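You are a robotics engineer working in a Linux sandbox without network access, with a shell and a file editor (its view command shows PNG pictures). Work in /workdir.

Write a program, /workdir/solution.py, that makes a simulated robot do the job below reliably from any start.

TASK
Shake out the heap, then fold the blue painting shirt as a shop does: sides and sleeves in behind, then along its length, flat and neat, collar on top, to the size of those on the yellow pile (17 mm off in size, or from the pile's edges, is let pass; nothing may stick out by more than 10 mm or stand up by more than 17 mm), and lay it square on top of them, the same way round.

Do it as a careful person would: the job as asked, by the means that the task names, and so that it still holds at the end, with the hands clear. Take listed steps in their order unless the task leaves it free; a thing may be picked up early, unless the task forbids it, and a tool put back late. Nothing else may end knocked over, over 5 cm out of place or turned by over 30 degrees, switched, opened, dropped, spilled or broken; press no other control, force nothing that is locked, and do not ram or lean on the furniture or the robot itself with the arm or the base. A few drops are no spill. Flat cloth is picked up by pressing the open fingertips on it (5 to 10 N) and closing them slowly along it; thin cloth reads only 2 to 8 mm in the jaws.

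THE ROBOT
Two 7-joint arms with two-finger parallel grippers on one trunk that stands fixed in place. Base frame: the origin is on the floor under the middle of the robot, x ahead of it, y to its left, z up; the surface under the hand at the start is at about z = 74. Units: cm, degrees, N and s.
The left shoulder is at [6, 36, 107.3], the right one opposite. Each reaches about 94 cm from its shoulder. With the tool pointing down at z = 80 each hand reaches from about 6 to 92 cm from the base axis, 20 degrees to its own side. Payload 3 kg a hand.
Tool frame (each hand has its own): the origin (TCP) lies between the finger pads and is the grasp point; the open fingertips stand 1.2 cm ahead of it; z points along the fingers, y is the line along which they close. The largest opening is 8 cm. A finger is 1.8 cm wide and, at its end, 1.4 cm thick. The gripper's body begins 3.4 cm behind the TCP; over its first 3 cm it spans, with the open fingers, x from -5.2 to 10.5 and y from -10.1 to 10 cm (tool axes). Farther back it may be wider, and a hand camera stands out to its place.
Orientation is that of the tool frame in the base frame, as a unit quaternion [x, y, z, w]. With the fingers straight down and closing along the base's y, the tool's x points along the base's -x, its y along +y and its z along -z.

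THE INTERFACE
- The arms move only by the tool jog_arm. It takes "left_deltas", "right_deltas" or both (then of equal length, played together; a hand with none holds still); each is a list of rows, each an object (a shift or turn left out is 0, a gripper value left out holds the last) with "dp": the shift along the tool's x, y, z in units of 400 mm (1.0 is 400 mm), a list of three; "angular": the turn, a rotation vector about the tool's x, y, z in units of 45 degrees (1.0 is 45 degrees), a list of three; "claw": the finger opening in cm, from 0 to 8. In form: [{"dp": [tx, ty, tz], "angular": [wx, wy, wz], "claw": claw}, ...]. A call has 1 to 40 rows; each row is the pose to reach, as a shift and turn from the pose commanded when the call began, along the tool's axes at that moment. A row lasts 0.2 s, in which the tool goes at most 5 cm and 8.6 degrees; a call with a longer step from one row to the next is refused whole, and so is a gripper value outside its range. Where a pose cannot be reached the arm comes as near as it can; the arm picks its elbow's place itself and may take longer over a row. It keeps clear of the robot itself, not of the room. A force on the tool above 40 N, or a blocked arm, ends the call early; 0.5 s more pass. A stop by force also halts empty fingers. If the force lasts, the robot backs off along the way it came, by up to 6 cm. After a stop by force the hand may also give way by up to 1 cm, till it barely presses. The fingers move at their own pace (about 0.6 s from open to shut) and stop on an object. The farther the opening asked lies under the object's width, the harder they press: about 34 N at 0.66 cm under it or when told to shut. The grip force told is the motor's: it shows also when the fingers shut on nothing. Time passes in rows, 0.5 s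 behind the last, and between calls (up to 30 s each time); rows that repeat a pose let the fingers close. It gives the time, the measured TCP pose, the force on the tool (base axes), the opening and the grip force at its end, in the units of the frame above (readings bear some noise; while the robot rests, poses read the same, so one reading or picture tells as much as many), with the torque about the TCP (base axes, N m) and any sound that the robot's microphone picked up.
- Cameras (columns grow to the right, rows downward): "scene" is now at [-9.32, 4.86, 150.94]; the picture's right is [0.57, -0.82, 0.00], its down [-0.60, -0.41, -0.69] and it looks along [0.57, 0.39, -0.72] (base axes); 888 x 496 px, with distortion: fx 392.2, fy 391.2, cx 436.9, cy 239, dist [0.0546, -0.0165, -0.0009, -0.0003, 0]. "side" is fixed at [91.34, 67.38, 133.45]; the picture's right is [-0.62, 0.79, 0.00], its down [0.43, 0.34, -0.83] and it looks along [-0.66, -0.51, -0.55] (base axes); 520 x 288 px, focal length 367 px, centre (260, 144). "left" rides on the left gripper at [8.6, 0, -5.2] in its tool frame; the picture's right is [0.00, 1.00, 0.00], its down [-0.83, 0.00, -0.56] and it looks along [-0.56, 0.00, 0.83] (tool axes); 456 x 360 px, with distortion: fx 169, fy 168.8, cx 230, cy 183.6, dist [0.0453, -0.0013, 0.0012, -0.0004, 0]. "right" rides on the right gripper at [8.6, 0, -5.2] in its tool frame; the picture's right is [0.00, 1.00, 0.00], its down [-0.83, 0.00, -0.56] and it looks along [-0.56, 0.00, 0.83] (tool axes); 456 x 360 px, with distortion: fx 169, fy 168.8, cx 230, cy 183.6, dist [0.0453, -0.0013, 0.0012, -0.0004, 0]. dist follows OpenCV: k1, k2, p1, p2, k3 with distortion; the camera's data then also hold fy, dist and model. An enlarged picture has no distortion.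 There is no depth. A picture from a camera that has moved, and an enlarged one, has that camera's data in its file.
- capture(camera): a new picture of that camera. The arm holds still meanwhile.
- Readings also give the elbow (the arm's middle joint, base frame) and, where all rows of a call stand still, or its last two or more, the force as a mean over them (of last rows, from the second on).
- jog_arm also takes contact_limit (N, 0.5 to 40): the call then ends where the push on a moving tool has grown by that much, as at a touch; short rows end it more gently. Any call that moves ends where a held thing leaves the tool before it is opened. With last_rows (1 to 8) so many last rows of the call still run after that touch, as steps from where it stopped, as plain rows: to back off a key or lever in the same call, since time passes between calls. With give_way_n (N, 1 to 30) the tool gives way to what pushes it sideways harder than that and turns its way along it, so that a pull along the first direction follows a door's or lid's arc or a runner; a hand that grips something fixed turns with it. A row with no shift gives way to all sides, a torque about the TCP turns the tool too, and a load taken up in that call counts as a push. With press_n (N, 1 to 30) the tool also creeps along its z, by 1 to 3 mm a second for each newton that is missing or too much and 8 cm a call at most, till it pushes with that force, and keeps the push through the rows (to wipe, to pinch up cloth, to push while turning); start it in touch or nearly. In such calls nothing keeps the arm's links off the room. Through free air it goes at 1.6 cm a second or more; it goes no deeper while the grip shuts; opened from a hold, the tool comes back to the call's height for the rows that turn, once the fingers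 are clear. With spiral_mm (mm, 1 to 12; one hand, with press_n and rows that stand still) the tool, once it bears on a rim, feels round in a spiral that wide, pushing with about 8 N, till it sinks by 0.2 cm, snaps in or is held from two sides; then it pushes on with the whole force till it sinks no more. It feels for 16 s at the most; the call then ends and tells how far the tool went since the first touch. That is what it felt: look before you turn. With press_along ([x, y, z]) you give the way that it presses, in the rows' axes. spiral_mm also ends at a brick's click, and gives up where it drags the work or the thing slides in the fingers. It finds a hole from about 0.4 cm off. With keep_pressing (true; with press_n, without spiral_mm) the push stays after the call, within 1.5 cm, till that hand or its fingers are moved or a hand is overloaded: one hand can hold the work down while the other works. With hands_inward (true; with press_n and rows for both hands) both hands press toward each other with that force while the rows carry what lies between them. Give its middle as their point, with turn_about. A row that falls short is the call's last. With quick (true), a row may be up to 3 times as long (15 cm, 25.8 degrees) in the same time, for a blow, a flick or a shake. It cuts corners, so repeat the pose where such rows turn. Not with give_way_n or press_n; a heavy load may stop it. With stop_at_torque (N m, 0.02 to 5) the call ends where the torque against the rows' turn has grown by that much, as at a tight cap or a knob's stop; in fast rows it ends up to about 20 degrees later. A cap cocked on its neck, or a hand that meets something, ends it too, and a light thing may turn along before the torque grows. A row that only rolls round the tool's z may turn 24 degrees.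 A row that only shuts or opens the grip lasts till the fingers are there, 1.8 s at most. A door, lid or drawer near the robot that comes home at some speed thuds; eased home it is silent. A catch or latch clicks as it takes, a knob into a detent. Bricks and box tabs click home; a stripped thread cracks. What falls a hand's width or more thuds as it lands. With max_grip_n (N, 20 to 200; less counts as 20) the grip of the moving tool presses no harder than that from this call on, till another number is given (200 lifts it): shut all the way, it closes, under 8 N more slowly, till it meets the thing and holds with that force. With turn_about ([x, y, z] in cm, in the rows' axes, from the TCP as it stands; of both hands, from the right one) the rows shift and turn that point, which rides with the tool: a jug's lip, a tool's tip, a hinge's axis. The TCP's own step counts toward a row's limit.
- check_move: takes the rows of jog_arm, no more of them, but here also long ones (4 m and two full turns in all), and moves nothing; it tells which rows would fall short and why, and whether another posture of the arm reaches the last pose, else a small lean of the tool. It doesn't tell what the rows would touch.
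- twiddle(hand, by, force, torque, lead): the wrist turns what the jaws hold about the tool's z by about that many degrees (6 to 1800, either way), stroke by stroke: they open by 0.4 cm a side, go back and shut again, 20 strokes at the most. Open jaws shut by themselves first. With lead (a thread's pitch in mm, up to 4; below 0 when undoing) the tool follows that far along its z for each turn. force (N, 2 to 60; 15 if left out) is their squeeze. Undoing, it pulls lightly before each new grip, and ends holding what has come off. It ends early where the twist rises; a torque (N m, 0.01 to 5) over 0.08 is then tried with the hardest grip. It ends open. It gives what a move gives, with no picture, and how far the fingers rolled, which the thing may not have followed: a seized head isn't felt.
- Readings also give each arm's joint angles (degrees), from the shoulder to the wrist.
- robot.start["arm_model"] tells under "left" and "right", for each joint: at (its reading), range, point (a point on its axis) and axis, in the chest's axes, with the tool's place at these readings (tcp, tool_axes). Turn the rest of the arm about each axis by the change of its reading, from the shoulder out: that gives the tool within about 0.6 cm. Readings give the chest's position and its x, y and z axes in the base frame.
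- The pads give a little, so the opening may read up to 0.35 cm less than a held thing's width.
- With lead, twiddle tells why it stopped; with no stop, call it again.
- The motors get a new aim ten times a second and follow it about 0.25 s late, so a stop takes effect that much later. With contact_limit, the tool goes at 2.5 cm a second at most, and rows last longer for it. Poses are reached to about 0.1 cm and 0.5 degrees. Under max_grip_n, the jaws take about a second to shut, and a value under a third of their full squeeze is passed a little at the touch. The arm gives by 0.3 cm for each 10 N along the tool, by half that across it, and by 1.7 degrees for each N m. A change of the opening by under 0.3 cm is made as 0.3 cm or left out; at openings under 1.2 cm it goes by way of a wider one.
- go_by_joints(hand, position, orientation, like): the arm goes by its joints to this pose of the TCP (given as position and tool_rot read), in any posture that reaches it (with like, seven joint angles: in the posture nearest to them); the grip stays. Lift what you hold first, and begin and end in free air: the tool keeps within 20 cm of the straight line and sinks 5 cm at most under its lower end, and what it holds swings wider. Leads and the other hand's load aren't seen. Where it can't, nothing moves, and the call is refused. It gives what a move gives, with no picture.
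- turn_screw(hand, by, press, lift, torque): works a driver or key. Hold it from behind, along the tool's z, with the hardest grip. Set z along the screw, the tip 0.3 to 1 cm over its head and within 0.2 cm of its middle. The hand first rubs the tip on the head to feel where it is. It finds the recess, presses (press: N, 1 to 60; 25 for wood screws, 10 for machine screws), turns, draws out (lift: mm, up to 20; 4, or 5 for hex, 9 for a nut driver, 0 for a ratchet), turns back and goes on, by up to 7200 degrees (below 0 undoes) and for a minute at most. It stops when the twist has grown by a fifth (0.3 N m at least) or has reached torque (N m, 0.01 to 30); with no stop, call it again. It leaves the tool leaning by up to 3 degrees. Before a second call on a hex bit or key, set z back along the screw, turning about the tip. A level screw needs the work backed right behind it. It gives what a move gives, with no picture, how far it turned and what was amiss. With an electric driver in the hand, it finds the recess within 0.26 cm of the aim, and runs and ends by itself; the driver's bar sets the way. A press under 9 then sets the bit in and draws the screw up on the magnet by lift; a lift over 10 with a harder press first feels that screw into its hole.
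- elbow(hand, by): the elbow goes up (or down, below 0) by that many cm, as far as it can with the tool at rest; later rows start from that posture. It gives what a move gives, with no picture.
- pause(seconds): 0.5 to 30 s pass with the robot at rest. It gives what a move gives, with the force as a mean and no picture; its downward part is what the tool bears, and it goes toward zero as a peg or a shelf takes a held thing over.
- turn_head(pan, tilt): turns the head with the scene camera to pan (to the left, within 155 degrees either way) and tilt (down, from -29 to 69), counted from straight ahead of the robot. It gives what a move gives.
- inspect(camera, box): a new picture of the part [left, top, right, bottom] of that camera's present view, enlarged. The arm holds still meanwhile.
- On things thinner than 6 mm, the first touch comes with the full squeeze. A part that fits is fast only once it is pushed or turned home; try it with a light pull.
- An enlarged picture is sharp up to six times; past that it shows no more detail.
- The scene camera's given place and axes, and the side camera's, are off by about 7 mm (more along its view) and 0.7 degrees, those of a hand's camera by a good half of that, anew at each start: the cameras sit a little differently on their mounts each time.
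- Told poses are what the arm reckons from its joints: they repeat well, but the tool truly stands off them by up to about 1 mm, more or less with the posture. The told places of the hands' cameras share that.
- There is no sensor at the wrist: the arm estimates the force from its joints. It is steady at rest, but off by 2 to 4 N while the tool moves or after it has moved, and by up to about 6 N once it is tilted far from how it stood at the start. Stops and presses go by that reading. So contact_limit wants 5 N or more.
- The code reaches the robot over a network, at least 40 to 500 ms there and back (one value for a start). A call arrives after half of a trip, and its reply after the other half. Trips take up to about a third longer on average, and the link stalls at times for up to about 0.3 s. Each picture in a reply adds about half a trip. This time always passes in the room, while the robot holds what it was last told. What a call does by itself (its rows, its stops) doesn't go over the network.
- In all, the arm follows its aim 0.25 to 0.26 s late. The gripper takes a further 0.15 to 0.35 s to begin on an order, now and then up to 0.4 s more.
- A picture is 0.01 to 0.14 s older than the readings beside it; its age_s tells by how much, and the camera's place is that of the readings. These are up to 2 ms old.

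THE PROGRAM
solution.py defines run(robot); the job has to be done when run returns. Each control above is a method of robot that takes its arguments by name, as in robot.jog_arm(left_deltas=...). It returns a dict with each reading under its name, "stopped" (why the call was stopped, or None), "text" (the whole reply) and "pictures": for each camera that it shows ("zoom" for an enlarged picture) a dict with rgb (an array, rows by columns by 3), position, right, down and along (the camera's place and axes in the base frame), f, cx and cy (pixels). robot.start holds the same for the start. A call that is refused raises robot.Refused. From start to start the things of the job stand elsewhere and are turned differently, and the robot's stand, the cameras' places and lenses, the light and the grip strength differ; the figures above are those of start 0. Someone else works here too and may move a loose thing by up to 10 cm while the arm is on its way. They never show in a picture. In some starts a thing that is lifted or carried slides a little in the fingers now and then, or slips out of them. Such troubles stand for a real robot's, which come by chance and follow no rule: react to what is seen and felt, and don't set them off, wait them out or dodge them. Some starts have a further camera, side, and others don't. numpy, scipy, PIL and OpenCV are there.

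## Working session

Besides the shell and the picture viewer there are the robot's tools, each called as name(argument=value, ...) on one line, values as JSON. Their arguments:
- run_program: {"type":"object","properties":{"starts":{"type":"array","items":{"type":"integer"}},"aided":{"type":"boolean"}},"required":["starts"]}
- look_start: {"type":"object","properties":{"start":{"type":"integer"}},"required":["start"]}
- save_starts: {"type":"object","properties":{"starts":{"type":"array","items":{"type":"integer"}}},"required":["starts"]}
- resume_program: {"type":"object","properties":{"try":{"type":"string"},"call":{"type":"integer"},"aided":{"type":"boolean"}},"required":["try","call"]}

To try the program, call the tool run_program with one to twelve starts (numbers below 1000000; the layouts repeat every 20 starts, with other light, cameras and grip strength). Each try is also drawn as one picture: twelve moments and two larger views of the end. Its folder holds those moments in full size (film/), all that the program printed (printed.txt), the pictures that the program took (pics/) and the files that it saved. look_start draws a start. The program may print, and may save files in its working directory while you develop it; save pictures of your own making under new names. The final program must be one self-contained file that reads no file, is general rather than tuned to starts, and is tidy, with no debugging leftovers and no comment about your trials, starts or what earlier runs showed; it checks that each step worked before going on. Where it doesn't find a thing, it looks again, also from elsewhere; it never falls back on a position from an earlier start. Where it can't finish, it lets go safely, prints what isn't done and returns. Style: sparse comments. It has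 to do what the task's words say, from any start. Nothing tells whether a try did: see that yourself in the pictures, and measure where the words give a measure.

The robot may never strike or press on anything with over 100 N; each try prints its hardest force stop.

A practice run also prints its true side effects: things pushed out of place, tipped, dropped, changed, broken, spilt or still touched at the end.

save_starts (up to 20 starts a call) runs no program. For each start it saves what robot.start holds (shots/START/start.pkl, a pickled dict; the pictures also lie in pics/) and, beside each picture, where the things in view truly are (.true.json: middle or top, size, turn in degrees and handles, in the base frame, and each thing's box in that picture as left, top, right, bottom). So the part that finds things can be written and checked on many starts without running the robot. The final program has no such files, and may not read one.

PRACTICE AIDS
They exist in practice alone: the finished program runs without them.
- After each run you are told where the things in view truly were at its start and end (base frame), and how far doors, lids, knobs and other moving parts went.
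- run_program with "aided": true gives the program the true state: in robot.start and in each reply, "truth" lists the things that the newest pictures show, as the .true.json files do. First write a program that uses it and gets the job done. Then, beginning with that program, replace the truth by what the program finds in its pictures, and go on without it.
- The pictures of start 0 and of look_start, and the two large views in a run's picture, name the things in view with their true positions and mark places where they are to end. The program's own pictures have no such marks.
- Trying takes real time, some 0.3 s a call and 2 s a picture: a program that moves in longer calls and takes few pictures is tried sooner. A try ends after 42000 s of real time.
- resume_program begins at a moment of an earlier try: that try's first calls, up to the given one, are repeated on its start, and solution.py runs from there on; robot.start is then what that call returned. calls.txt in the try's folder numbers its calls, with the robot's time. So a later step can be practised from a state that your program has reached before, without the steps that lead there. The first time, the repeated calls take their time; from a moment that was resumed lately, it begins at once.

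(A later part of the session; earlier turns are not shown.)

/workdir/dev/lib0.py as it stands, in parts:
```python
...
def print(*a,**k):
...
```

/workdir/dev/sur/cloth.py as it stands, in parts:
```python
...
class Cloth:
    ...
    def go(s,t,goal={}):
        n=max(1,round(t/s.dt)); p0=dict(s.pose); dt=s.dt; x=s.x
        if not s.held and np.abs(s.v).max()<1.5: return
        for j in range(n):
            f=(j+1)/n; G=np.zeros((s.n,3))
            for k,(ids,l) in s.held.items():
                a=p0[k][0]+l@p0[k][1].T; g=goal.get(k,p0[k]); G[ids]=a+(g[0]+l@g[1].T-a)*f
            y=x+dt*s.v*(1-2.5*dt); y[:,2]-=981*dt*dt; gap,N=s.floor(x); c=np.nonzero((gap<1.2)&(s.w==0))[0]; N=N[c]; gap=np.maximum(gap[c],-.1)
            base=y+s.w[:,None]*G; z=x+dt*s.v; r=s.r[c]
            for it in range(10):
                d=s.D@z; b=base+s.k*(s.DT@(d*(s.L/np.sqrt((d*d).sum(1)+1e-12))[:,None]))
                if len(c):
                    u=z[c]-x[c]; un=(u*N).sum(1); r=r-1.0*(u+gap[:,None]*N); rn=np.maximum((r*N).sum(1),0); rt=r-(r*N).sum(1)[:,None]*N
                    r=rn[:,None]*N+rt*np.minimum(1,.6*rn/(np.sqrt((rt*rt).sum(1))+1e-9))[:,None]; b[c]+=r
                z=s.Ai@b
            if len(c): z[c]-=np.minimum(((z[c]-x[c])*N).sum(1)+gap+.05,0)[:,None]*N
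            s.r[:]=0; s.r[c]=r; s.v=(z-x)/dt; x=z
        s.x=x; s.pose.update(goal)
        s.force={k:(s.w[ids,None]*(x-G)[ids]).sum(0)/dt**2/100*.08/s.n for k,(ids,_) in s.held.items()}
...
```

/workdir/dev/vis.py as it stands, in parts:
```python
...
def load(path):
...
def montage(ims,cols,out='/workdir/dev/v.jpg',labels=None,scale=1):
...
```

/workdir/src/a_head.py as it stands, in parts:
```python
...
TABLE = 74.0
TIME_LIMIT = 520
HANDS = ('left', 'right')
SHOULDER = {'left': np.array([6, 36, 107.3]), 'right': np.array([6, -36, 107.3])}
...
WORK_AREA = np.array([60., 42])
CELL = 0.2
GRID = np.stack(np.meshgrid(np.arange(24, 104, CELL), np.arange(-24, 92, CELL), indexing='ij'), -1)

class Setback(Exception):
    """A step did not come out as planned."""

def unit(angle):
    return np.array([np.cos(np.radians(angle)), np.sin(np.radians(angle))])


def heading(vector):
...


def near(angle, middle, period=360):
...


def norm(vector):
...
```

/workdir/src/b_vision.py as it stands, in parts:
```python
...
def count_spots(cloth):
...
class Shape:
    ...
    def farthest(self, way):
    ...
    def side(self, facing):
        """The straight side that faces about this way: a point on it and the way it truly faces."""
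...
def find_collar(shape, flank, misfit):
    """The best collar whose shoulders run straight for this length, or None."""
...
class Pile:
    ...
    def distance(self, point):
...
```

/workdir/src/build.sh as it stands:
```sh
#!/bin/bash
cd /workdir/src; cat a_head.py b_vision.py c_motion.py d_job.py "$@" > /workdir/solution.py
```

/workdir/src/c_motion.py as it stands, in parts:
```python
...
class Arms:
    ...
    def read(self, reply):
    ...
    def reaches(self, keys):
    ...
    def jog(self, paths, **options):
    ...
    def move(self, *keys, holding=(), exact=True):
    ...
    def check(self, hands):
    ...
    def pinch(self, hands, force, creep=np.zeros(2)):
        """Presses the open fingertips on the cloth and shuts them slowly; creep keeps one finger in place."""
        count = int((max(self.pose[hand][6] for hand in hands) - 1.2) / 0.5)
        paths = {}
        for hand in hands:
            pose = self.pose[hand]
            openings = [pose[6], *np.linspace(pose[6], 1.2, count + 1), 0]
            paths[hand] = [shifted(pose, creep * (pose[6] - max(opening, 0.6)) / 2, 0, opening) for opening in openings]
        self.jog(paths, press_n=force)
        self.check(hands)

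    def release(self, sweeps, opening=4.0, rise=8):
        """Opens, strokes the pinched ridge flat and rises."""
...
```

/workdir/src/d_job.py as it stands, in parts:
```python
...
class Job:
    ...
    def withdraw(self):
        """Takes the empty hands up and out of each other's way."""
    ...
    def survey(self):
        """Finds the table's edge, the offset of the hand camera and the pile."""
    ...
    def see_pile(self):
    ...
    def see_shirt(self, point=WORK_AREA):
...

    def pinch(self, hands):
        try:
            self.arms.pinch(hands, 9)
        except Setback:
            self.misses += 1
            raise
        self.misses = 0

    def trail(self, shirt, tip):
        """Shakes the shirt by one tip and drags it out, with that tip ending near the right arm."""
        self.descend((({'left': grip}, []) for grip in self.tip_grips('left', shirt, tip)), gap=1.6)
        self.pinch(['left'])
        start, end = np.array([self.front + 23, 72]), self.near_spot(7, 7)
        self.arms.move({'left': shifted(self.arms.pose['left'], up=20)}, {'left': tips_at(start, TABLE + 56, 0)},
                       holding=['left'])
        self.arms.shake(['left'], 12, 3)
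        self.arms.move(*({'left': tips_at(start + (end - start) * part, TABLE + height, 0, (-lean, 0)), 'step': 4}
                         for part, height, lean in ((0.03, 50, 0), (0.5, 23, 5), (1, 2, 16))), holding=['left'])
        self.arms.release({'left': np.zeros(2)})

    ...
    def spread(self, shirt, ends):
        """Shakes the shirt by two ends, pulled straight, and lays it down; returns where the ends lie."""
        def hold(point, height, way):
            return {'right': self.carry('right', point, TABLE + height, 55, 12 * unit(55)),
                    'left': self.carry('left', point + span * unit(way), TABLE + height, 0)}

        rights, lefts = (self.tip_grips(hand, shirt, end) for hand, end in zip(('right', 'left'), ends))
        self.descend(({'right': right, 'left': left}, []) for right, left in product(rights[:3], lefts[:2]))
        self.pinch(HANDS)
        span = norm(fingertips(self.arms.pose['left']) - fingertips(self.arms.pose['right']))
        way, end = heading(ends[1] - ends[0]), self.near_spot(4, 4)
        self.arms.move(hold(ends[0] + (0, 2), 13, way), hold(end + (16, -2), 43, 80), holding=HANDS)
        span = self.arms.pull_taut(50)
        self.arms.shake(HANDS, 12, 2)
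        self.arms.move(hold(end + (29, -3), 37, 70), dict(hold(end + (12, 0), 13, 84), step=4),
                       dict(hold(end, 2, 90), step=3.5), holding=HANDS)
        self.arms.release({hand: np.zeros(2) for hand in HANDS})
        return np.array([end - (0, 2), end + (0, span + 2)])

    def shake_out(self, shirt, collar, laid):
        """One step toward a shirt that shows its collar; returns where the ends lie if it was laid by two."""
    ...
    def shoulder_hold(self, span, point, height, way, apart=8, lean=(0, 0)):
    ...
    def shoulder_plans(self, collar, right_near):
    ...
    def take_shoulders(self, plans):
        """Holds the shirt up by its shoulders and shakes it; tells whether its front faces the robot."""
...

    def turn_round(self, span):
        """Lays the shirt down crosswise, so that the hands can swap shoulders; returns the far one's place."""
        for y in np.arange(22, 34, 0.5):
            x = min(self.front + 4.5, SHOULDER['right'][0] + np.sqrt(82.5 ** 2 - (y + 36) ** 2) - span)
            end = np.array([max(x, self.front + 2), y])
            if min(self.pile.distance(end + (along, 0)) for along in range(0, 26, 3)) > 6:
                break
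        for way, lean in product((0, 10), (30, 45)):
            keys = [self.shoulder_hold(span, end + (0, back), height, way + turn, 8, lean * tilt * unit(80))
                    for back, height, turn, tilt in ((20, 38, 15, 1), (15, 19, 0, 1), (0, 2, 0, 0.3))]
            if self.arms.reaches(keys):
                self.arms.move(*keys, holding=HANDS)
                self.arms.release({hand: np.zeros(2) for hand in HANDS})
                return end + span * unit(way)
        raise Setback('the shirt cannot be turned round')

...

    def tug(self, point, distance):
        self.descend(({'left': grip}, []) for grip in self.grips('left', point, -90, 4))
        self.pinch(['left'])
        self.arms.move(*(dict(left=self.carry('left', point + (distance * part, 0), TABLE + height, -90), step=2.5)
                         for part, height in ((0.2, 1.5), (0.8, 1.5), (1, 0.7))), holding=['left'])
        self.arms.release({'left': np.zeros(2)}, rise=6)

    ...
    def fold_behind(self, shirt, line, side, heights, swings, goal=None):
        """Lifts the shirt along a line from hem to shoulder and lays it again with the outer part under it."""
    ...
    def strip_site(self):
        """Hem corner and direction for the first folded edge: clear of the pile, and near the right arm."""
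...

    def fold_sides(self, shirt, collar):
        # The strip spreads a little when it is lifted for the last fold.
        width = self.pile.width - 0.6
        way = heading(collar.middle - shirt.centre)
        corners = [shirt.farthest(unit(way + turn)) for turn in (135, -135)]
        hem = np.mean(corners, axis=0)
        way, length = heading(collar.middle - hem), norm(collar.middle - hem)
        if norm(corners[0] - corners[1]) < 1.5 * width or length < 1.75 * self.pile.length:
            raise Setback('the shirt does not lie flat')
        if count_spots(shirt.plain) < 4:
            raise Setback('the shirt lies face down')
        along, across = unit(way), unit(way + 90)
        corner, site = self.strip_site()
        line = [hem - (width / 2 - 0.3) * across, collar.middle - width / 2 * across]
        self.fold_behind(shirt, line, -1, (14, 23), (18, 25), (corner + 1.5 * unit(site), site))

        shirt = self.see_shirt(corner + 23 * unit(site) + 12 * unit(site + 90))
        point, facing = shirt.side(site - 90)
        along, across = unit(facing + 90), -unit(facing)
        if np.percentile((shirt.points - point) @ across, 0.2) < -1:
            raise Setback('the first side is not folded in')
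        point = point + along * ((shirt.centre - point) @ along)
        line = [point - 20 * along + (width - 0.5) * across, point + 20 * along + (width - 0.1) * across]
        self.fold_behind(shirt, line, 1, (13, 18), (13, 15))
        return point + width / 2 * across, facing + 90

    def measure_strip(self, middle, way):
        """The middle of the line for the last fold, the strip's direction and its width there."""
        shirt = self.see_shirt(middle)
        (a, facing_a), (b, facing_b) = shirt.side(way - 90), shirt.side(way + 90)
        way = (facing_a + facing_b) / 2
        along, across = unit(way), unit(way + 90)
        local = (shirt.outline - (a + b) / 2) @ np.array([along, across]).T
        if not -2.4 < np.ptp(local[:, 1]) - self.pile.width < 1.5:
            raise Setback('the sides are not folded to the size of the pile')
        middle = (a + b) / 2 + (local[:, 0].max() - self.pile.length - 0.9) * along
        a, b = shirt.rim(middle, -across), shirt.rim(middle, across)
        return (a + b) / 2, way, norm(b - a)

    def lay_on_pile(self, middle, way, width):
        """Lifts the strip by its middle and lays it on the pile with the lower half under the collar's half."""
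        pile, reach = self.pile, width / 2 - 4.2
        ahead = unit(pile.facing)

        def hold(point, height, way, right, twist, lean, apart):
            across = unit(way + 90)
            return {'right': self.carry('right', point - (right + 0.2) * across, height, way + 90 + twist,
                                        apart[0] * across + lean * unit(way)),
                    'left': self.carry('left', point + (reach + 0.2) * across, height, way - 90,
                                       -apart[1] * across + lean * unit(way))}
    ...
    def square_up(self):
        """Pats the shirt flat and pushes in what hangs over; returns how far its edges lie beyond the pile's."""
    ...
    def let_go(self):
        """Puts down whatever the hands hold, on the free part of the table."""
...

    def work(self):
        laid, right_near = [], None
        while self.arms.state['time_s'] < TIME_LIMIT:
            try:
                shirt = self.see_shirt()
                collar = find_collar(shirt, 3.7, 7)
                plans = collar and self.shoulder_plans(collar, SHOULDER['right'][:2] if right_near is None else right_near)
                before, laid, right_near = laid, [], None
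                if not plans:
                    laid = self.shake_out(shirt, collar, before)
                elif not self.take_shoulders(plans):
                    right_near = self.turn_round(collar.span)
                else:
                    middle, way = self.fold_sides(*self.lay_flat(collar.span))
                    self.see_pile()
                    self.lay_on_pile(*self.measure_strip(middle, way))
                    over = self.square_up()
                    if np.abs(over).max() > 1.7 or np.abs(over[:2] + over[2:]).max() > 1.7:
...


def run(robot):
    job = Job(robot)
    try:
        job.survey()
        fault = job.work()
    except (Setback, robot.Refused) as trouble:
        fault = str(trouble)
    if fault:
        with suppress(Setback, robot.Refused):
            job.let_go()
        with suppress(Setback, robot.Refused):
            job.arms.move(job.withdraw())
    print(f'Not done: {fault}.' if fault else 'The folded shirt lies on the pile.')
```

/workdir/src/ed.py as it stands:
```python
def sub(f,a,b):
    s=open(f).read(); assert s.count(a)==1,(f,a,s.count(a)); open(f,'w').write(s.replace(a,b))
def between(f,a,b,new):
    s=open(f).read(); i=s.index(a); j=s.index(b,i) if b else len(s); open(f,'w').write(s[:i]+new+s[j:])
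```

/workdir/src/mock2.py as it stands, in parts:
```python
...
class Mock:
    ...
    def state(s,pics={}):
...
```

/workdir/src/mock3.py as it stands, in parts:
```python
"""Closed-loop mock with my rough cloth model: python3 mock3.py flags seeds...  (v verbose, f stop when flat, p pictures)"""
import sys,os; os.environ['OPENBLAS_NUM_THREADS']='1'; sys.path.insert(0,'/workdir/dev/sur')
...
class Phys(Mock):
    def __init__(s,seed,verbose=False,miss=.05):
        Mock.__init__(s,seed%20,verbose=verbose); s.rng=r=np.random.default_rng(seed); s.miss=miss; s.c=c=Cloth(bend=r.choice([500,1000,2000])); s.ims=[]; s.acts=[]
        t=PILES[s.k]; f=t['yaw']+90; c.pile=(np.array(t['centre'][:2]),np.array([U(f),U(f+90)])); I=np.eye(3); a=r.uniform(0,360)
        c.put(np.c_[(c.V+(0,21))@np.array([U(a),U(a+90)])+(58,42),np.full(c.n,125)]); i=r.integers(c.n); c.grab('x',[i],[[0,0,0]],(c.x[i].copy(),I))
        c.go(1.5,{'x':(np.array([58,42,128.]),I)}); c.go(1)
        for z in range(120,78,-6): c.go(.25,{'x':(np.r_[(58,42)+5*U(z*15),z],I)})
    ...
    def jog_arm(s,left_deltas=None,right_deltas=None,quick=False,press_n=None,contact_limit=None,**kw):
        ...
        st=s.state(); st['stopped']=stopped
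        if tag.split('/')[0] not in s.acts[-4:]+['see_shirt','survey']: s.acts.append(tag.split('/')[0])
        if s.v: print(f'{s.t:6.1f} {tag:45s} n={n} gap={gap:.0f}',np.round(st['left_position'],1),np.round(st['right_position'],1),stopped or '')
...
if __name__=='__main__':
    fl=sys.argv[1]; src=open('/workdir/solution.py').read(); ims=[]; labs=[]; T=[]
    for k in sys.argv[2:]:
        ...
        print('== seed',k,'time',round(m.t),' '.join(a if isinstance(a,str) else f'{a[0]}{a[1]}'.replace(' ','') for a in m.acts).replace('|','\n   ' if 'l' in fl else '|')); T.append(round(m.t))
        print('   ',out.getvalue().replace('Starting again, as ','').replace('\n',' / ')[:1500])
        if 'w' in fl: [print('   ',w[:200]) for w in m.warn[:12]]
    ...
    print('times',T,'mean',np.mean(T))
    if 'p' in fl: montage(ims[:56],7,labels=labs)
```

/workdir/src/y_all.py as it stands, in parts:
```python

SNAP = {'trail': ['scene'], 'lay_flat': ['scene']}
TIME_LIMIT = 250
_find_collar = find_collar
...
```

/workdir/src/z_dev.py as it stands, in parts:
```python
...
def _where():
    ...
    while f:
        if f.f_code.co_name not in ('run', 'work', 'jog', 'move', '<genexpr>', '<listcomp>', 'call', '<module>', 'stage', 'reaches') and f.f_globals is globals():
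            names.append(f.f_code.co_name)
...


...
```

```bash
cd /workdir/src; python3 - <<'E'
from ed import *
sub('a_head.py','''def unit(angle):''','''class Miss(Setback):
    """A pinch caught nothing."""


def unit(angle):''')
sub('c_motion.py','''        self.jog(paths, press_n=force)
        self.check(hands)
''','''        self.jog(paths, press_n=force)
        if not all(map(self.holds, hands)):
            raise Miss('a pinch caught nothing')
''')
between('d_job.py','    def pinch(self, hands):','    def trail(','')
s=open('d_job.py').read().replace("self.pinch(HANDS)","self.arms.pinch(HANDS, 9)").replace("self.pinch(['left'])","self.arms.pinch(['left'], 9)"); open('d_job.py','w').write(s)
between('d_job.py','    def turn_round(','    def tug(','''    def lay_crosswise(self, span):
        """Lays the shirt down with both shoulders in reach of either hand; returns their places."""
        for y in np.arange(22, 34, 0.5):
            x = min(self.front + 4.5, SHOULDER['right'][0] + np.sqrt(82.5 ** 2 - (y + 36) ** 2) - span)
            end = np.array([max(x, self.front + 2), y])
            if min(self.pile.distance(end + (along, 0)) for along in range(0, 26, 3)) > 6:
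                break
        for way, lean in product((0, 10), (30, 45)):
            keys = [self.shoulder_hold(span, end + (0, back), height, way + turn, 8, lean * tilt * unit(80))
                    for back, height, turn, tilt in ((20, 38, 15, 1), (15, 19, 0, 1), (0, 2, 0, 0.3))]
            if self.arms.reaches(keys):
                self.arms.move(*keys, holding=HANDS)
                self.arms.release({hand: np.zeros(2) for hand in HANDS})
                return end, end + span * unit(way)
        raise Setback('the shirt cannot be turned round')

    def lay_flat(self, span):
        """Draws the shirt face up over the table's edge, as far as the right arm reaches."""
        y = np.clip(self.pile.hull[:, 0, 1].max() + 5, 22, 29)
        end = np.array([SHOULDER['right'][0] + np.sqrt(84 ** 2 - (y + 36) ** 2), y])
        start = np.array([self.front - 5.5, y + 2.5])
        course = ((start, 45), (start, 31), (start + (end - start) * 0.65, 9), (end, 1.8))
        self.arms.move(*(dict(self.shoulder_hold(span, point, height, 87, 12), step=4) for point, height in course),
                       holding=HANDS)
        self.arms.release({hand: np.zeros(2) for hand in HANDS}, rise=5)

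    def lay_out(self):
        """Works from any state to a shirt that lies face up, with its collar away from the robot."""
        laid, regrip = [], None
        while self.in_time():
            shirt = self.see_shirt()
            collar = find_collar(shirt, 3.7, 7 if regrip is None else 13)
            plans = collar and self.shoulder_plans(collar, SHOULDER['right'][:2] if regrip is None else regrip)
            try:
                if not plans:
                    laid, regrip = self.shake_out(shirt, collar, laid), None
                elif not self.take_shoulders(plans):
                    laid, regrip = [], self.lay_crosswise(collar.span)[1]
                elif min(collar.flanks) < 5.5 and regrip is None:
                    laid, regrip = [], self.lay_crosswise(collar.span)[0]
                else:
                    return self.lay_flat(collar.span)
                self.misses = 0
            except Setback as setback:
                self.recover(setback)
        raise Setback('the shirt could not be laid out in time')

    def draw_on_table(self):
        """Draws the shirt by its neck until the hem is on the table."""
        for _ in range(3):
            shirt = self.see_shirt(WORK_AREA - (0, 4))
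            collar = find_collar(shirt, 0, 16)
            if not collar or abs(near(collar.facing, 0)) > 30:
                raise Setback('the shirt does not lie flat')
            if shirt.points[:, 0].min() > self.front + 1:
                return shirt, collar
            on_table = collar.middle[0] - self.front
            self.tug(collar.back - 1.5 * unit(collar.facing), max(2 * self.pile.length + 2.5 - on_table, 4))
        raise Setback('the hem hangs over the edge')

''')
between('d_job.py','    def fold_sides(','    def measure_strip(','''    def fold_first_side(self):
        """Folds the right side behind; returns the hem corner and direction of the folded edge."""
        shirt, collar = self.draw_on_table()
        width = self.pile.width - SPREAD
        way = heading(collar.middle - shirt.centre)
        corners = [shirt.farthest(unit(way + turn)) for turn in (135, -135)]
        hem = np.mean(corners, axis=0)
        way, length = heading(collar.middle - hem), norm(collar.middle - hem)
        if norm(corners[0] - corners[1]) < 1.5 * width or length < 1.75 * self.pile.length:
            raise Setback('the shirt does not lie flat')
        if count_spots(shirt.plain) < 4:
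            raise Setback('the shirt lies face down')
        across = unit(way + 90)
        corner, site = self.strip_site()
        line = [hem - (width / 2 - 0.3) * across, collar.middle - width / 2 * across]
        self.fold_behind(shirt, line, -1, (14, 23), (18, 25), (corner + 1.5 * unit(site), site))
        return corner, site

    def fold_second_side(self, corner, site):
        """Folds the left side behind; returns the middle and direction of the strip."""
        shirt = self.see_shirt(corner + 23 * unit(site) + 12 * unit(site + 90))
        width = self.pile.width - SPREAD
        point, facing = shirt.side(site - 90)
        along, across = unit(facing + 90), -unit(facing)
        if np.percentile((shirt.points - point) @ across, 0.2) < -1:
            raise Setback('the first side is not folded in')
        point = point + along * ((shirt.centre - point) @ along)
        line = [point - 20 * along + (width - 0.5) * across, point + 20 * along + (width - 0.1) * across]
        self.fold_behind(shirt, line, 1, (13, 18), (13, 15))
        return point + width / 2 * across, facing + 90

''')
sub('a_head.py','CELL = 0.2\n','SPREAD = 0.6  # by this much the folded strip widens when it is lifted\nCELL = 0.2\n')
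sub('d_job.py','''    def lay_on_pile(self, middle, way, width):
        """Lifts the strip by its middle and lays it on the pile with the lower half under the collar's half."""
''','''    def lay_on_pile(self, middle, way):
        """Lifts the strip by its middle and lays it on the pile with the lower half under the collar's half."""
        self.see_pile()
        middle, way, width = self.measure_strip(middle, way)
''')
between('d_job.py','    def work(self):','\n\ndef run(','''    def in_time(self):
        return self.arms.state['time_s'] < TIME_LIMIT

    def recover(self, setback):
        print(f'Trying again, as {setback}.')
        self.misses += isinstance(setback, Miss)
        self.let_go()

    def insist(self, step, *arguments):
        """Takes a step anew if its pinch misses."""
        for _ in range(2):
            try:
                return step(*arguments)
            except Miss as miss:
                self.recover(miss)
        return step(*arguments)

    def work(self):
        while True:
            try:
                self.lay_out()
                edge = self.insist(self.fold_first_side)
                strip = self.insist(self.fold_second_side, *edge)
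                self.insist(self.lay_on_pile, *strip)
                return self.square_up()
            except Setback as setback:
                if not self.in_time():
                    raise
                self.recover(setback)
''')
between('d_job.py','def run(robot):',None,'''def run(robot):
    job = Job(robot)
    try:
        job.survey()
        job.work()
        print('The folded shirt lies on the pile.')
    except (Setback, robot.Refused) as trouble:
        print(f'Not done: {trouble}.')
        with suppress(Setback, robot.Refused):
            job.let_go()
        with suppress(Setback, robot.Refused):
            job.arms.move(job.withdraw())
''')
sub('mock3.py','bend=r.choice([500,1000,2000])','bend=r.choice([4000,8000])')
sub('mock3.py',"'Starting again, as '","'Trying again, as '")
sub('mock3.py',"""        c.go(1.5,{'x':(np.array([58,42,128.]),I)}); c.go(1)""","""        c.go(1.5,{'x':(np.array([58,42,128.]),I)}); c.go(1)""")
sub('mock3.py',"if 'p' in fl: montage(ims[:56],7,labels=labs)","if 'p' in fl: montage(ims[:56],7,labels=labs,out='/workdir/dev/m%s.jpg'%sys.argv[2])")
sub('mock3.py',"if tag.split('/')[0] not in s.acts[-4:]+['see_shirt','survey']: s.acts.append(tag.split('/')[0])","[s.acts.append(w) for w in wh if w in ('trail','spread','lay_crosswise','lay_flat','tug','fold_behind','lay_on_pile','nudge') and w not in s.acts[-1:] and press_n is None and c.held and 'release' not in wh]")
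E
sed -i 's/^TIME_LIMIT = 520/TIME_LIMIT = 300/' a_head.py; ./build.sh; (timeout 560 python3 mock3.py fplw 5 6 7 8 > /tmp/a.txt &  timeout 560 python3 mock3.py fplw 9 10 11 12 > /tmp/b.txt; wait); cat /tmp/a.txt /tmp/b.txt
```

```text
== seed 5 time 307 
   0 l[18,-9] trail 
   1 l[-13,-42] r[16,-9] spread 
   2 l[-12,-42] r[18,-12] spread 
   3 lNone 
   4 lNone rNone 
   5 lNone 
   6 lNone 
   7 lNone 
   8 lNone 
   9 lNone 
   10 lNone 
   11 lNone 
   12 lNone 
   13 lNone 
   14 lNone 
   15 lNone 
   16 lNone 
   17 lNone
    a pinch caught nothing. / a pinch caught nothing. / a pinch caught nothing. / a pinch caught nothing. / a pinch caught nothing. / a pinch caught nothing. / a pinch caught nothing. / a pinch caught nothing. / a pinch caught nothing. / a pinch caught nothing. / a pinch caught nothing. / a pinch caught nothing. / a pinch caught nothing. / a pinch caught nothing. / a pinch caught nothing. / Not done: the shirt could not be laid out in time. / 
== seed 6 time 334 
   0 l[-13,-42] trail 
   1 l[22,-12] r[-11,-42] spread 
   2 l[20,-12] trail 
   3 l[-13,-42] r[20,-13] spread 
   4 l[-9,-6] r[11,-4] lay_flat 
   5 
   6 l[-14,-37] r[15,-6] spread 
   7 lNone r[22,-12] 
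   8 l[-14,-41] r[21,-12] spread 
   9 lNone r[13,-5] 
   10 l[-11,-4] r[13,-5] lay_flat 
   11 l[0,-1] tug 
   12 l[0,-2] tug 
   13
    the shirt does not lie flat. / a pinch caught nothing. / a pinch caught nothing. / flat / 
== seed 7 time 201 
   0 l[-11,-6] trail 
   1 l[13,-43] r[-14,-5] spread 
   2 l[23,-13] trail 
   3 lNone r[22,-12] 
   4 l[-13,-42] r[22,-12] spread 
   5 l[-10,-5] r[24,-13] lay_flat 
   6 l[0,-1] tug 
   7
    a pinch caught nothing. / flat / 
== seed 8 time 314 
   0 l[-19,-11] trail 
   1 l[13,-42] r[-22,-11] spread 
   2 l[13,-7] r[-14,-7] lay_crosswise 
   3 l[-11,-4] r[11,-4] lay_flat 
   4 lNone 
   5 
   6 lNone 
   7 lNone 
   8 lNone 
   9 lNone 
   10 lNone 
   11 lNone 
   12 lNone 
   13 lNone 
   14 lNone 
   15 lNone 
   16 lNone 
   17 lNone
    a pinch caught nothing. / the shirt does not lie flat. / a pinch caught nothing. / a pinch caught nothing. / a pinch caught nothing. / a pinch caught nothing. / a pinch caught nothing. / a pinch caught nothing. / a pinch caught nothing. / a pinch caught nothing. / a pinch caught nothing. / a pinch caught nothing. / a pinch caught nothing. / a pinch caught nothing. / Not done: the shirt could not be laid out in time. / 
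times [307, 334, 201, 314] mean 289.0
== seed 9 time 307 
   0 l[1,-24] trail 
   1 l[13,-5] r[1,-24] lay_crosswise 
   2 
   3 
   4 
   5 
   6 
   7 
   8 
   9 
   10 
   11 
   12 
   13 
   14 
   15 
   16 
   17 
   18 
   19 
   20 
   21 
   22 
   23 
   24 
   25 
   26 
   27 
   28 
   29 
   30 
   31 
   32 
   33 
   34 
   35 
   36 
   37 
   38 
   39 
   40 
   41 
   42 
   43 
   44 
   45 
   46 
   47 
   48 
   49 
   50 
   51 
   52 
   53 
   54 
   55 
   56 
   57 
   58 
   59 
   60 
   61 
   62 
   63 
   64 
   65 
   66 
   67 
   68 
   69 
   70 
   71 
   72 
   73 
   74 
   75 
   76 
   77 
   78 
   79 
   80 
   81 
   82 
   83 
   84 
   85 
   86 
   87 
   88 
   89 
   90 
   91 
   92 
   93 
   94 
   95 
   96 
   97 
   98 
   99 
   100 
   101 
   102 
   103 
   104 
   105 
   106 
   107 
   108 
   109 
   110 
   111 
   112 
   113 
   114 
   115 
   116 
   117 
   118 
   119 
   120 
   121 
   122 
   123 
   124 
   125 
   126 
   127 
   128 
   129 
   130 
   131 
   132 
   133 
   134 
   135 
   136 
   137 
   138 
   139 
   140 
   141 
   142 
   143 
   144 
   145 
   146 
   147 
   148 
   149 
   150 
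   151 
   152 
   153 
   154 
   155 
   156 
   157 
   158 
   159 
   160 
   161 
   162 
   163 
   164 
   165 
   166 
   167 
   168 
   169 
   170 
   171 
   172 
   173 
   174 
   175 
   176 
   177 
   178 
   179 
   180 
   181 
   182 
   183 
   184 
   185 
   186 
   187 
   188 
   189 
   190 
   191 
   192 
   193 
   194 
   195 
   196 
   197 
   198 
   199
    the blue cloth is not in view. / the blue cloth is not in view. / the blue cloth is not in view. / the blue cloth is not in view. / the blue cloth is not in view. / the blue cloth is not in view. / the blue cloth is not in view. / the blue cloth is not in view. / the blue cloth is not in view. / the blue cloth is not in view. / the blue cloth is not in view. / the blue cloth is not in view. / the blue cloth is not in view. / the blue cloth is not in view. / the blue cloth is not in view. / the blue cloth is not in view. / the blue cloth is not in view. / the blue cloth is not in view. / the blue cloth is not in view. / the blue cloth is not in view. / the blue cloth is not in view. / Not done: the blue cloth is not in view. / 
== seed 10 time 162 
   0 l[16,-16] trail 
   1 l[-22,-13] r[17,-7] spread 
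   2 l[-14,-42] r[23,-13] spread 
   3 l[-10,-5] r[11,-4] lay_flat 
   4 l[0,-1] tug 
   5
    flat / 
== seed 11 time 307 
   0 l[6,-3] trail 
   1 lNone r[5,-1] 
   2 l[1,-41] r[5,-2] spread 
   3 l[-10,-43] r[6,-5] spread 
   4 l[-22,-12] trail 
   5 l[-2,-16] r[-20,-10] lay_crosswise 
   6 l[9,-37] r[1,-10] lay_crosswise 
   7 l[-17,-9] trail 
   8 l[11,-4] r[-19,-12] lay_crosswise 
   9 l[-10,-8] r[14,-6] lay_flat 
   10
    a pinch caught nothing. / Not done: the shirt does not lie flat. / 
    GAP lay_out/take_shoulders/descend -0.5
    GAP lay_out/take_shoulders/descend -3.8
== seed 12 time 307 
   0 l[-19,-17] trail 
   1 l[13,-42] r[-17,-18] spread 
   2 l[11,-4] r[-11,-4] lay_crosswise 
   3 l[-9,-3] r[11,-4] lay_flat 
   4 lNone 
   5 lNone 
   6 
   7 lNone 
   8 lNone 
   9 lNone 
   10 lNone 
   11 lNone 
   12 lNone 
   13 lNone 
   14 lNone 
   15 lNone
    a pinch caught nothing. / a pinch caught nothing. / the shirt does not lie flat. / a pinch caught nothing. / a pinch caught nothing. / a pinch caught nothing. / a pinch caught nothing. / a pinch caught nothing. / a pinch caught nothing. / a pinch caught nothing. / a pinch caught nothing. / a pinch caught nothing. / Not done: the shirt could not be laid out in time. / 
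times [307, 162, 307, 307] mean 270.75
```

View /workdir/dev/m5.jpg

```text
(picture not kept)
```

```bash
cd /workdir/src; python3 - <<'E'
from ed import *
sub('../dev/sur/cloth.py',"        if not s.held and np.abs(s.v).max()<1.5: return\n","        s.idle=0 if s.held else getattr(s,'idle',0)+t\n        if s.idle>.5+t: s.v[:]=0; return\n")
sub('../dev/sur/cloth.py',".6*rn/",".8*rn/")
E
python3 - <<'E'
from v import *
import os
for r in ('004_start9','005_start9','006_start9','007_start9'): print(r,[f for f in sorted(os.listdir(f'/workdir/runs/{r}/pics')) if f.endswith('png')])
ims=[]
for r in ('005_start9','006_start9','007_start9'):
    for f in sorted(os.listdir(f'/workdir/runs/{r}/pics')):
        if f.endswith('png') and ('zoom' in f or 'scene' in f) and int(f[:3])>4: 
            p=load(f'/workdir/runs/{r}/pics/{f}'); ims.append((cv2.resize(p['rgb'][:,150:750] if 'scene' in f else p['rgb'],(400,330)),r[:3]+f))
ims=ims[-15:]
montage([i for i,_ in ims],5,labels=[l for _,l in ims])
E
```

```text
004_start9 ['050_scene.png', '055_left.png', '056_right.png', '060_zoom.png', '064_zoom.png', '069_zoom.png', '070_left.png']
005_start9 ['072_left.png', '087_zoom.png', '091_left.png', '094_left.png', '096_left.png', '100_left.png', '102_left.png', '104_left.png', '108_left.png', '110_left.png', '112_left.png', '114_zoom.png', '115_zoom.png', '120_left.png', '121_right.png', '123_zoom.png']
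006_start9 ['073_left.png', '094_left.png', '095_right.png', '097_zoom.png', '100_zoom.png', '105_zoom.png']
007_start9 ['051_scene.png', '062_zoom.png', '066_zoom.png', '073_zoom.png', '081_zoom.png']
```

View /workdir/dev/v.jpg

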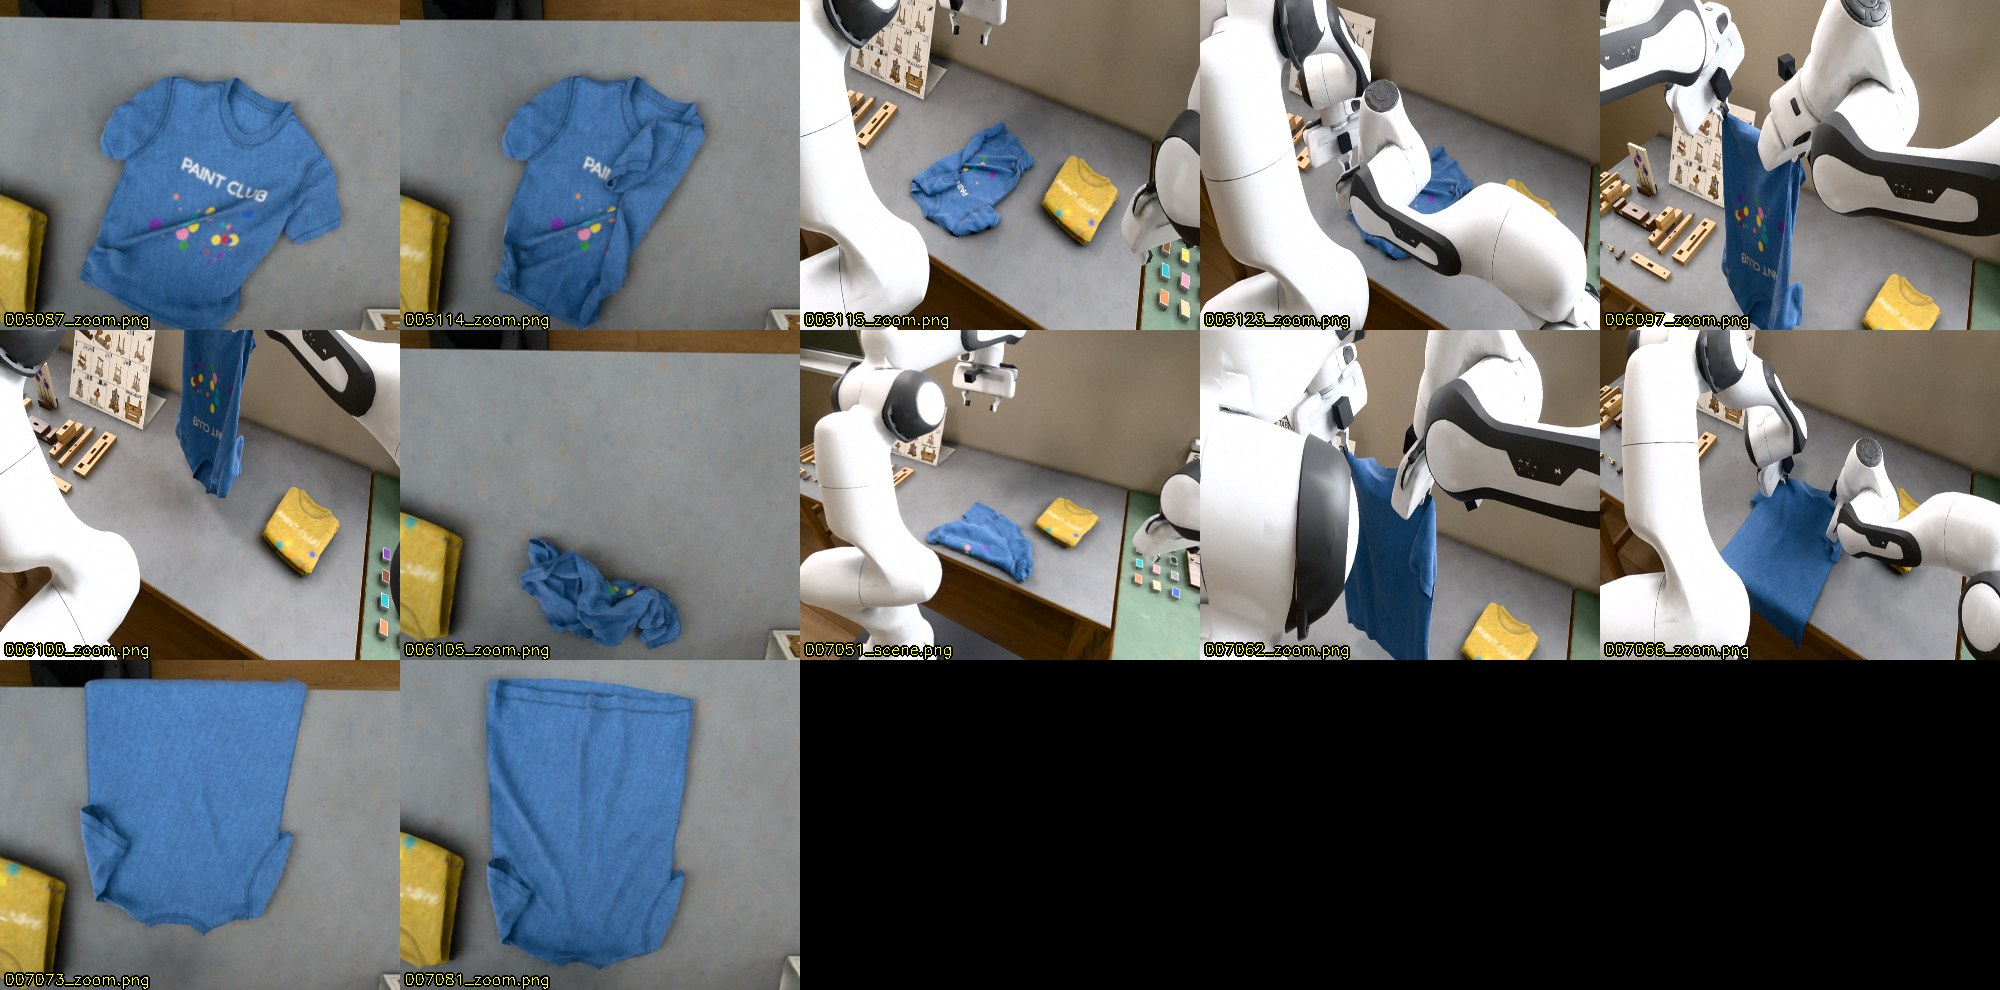

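```bash
cd /workdir/src; python3 - <<'E'
from ed import *
sub('mock3.py',"src=open('/workdir/solution.py').read()","src=open(os.environ.get('SOL','/tmp/clean.py')).read()")
sub('y_all.py',"SNAP = {'trail': ['scene'], 'lay_flat': ['scene']}\nTIME_LIMIT = 250","SNAP = {'spread/shake': ['scene'], 'lay_flat': ['scene'], 'lay_crosswise': ['scene'], 'lay_on_pile': ['scene']}\nTIME_LIMIT = 215")
sub('z_dev.py',"'stage', 'reaches')","'stage', 'reaches', 'insist', 'lay_out')")
open('build.sh','a').write("cat a_head.py b_vision.py c_motion.py d_job.py > /tmp/clean.py\n")
E
./build.sh z_dev.py y_all.py; sed 's/^TIME_LIMIT = .*/TIME_LIMIT = 500/' /tmp/clean.py > /tmp/c1.py; SOL=/workdir/solution.py timeout 200 python3 mock3.py w 10 | cut -c1-1500
(SOL=/tmp/c1.py nohup python3 mock3.py fw $(seq 20 49) > /tmp/a.txt 2>&1 &); (SOL=/tmp/c1.py nohup python3 mock3.py w $(seq 50 69) > /tmp/b.txt 2>&1 &)
```

```text
== seed 10 time 313 |0 l[-1,-2] trail |1 l[-13,-42] r[-1,-2] spread |2 l[-13,-41] r[10,-5] spread |3 l[-14,-43] r[22,-12] spread |4 l[-11,-4] r[11,-4] lay_flat |5 l[0,-2] tug |6 l[8,-4] r[7,-42] fold_behind |7 l[-9,-5] r[-9,-42] fold_behind |8 l[-7,-23] r[6,-23] lay_on_pile |9 |10 |11 |12
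    #1 t=1.0 r=2 turn_head | l [38.0,56.0,105.8] w8.00 F[0,0,0] q[0,0,60] | r [47.9,7.9,103.3] w8.00 F[0,0,0] q[5,-1,59]  / #2 t=6.1 r=2 survey/look | l [47.9,44.9,112.5] w8.00 F[0,0,0] q[-15,-7,51] | r [58.1,-22.4,100.7] w8.00 F[0,0,0] q[-8,0,52]  / #3 t=7.8 r=2 survey/look | l [50.6,42.0,114.3] w8.00 F[0,0,0] q[-21,-12,49] | r [60.0,-28.0,100.0] w8.00 F[0,0,0] q[-9,1,52]  /   #4 inspect left survey/look / #5 t=12.8 r=2 survey/look | l [60.0,42.0,114.3] w8.00 F[0,0,0] q[-8,-1,83] | r [60.0,-28.0,100.0] w8.00 F[0,0,0] q[-5,0,52]  / #6 t=14.9 r=2 survey/look | l [63.4,42.0,114.3] w8.00 F[0,0,0] q[-8,0,99] | r [60.0,-28.0,100.0] w8.00 F[0,0,0] q[-4,0,52]  /   #7 inspect left survey/look /   #8 capture left survey/see_pile/search / #9 t=18.2 r=3 survey/see_pile/look | l [68.8,7.2,102.3] w8.00 F[0,0,0] q[3,5,95] | r [60.0,-28.0,100.0] w8.00 F[0,0,0] q[-3,0,52]  /   #10 inspect left survey/see_pile/look / #11 t=20.0 r=3 survey/see_pile/feel_height | l [62.3,5.8,85.2] w3.00 F[0,0,0] q[0,0,41] | r [60.0,-28.0,100.0] w8.00 F[0,0,0] q[-3,0,52]  / #12 t=24.7 r=3 survey/see_pile/feel_height | l [62.3,5.8,79.2] w3.00 F[0,0,0] q[-1,1,35] | r [60.0,-28.0,100.0] w8.00 F[0,0,0] q[-3,0,52] touch / #13 t=28.0 r=3 see_shirt/look | l [66.4,42.0,114.3] w8.00 F[0,0,0] q[-11,2,102] | r [60.0,-28.0,100.0] w8.00 F[0,0,0] q[-2,0,52]  /   #14 inspect left see_shirt/look /    area 346 collar None loose (np.float64(20.7), [4.4, 8.1], [58.0, 34.0], -58) / #16 t=31.0 r=3 shake_out/trail/descend | l [52.5,3
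    GAP insist/fold_second_side/fold_behind/call -0.1
    GAP insist/fold_second_side/fold_behind/release/call -0.2
    check descend {'left': (0.7, 1.9, 10, [40.0, 33.0, -6.0, 144.0, 12.0, -33.0, -60.0])} gap 4.5
times [313] mean 313.0
```

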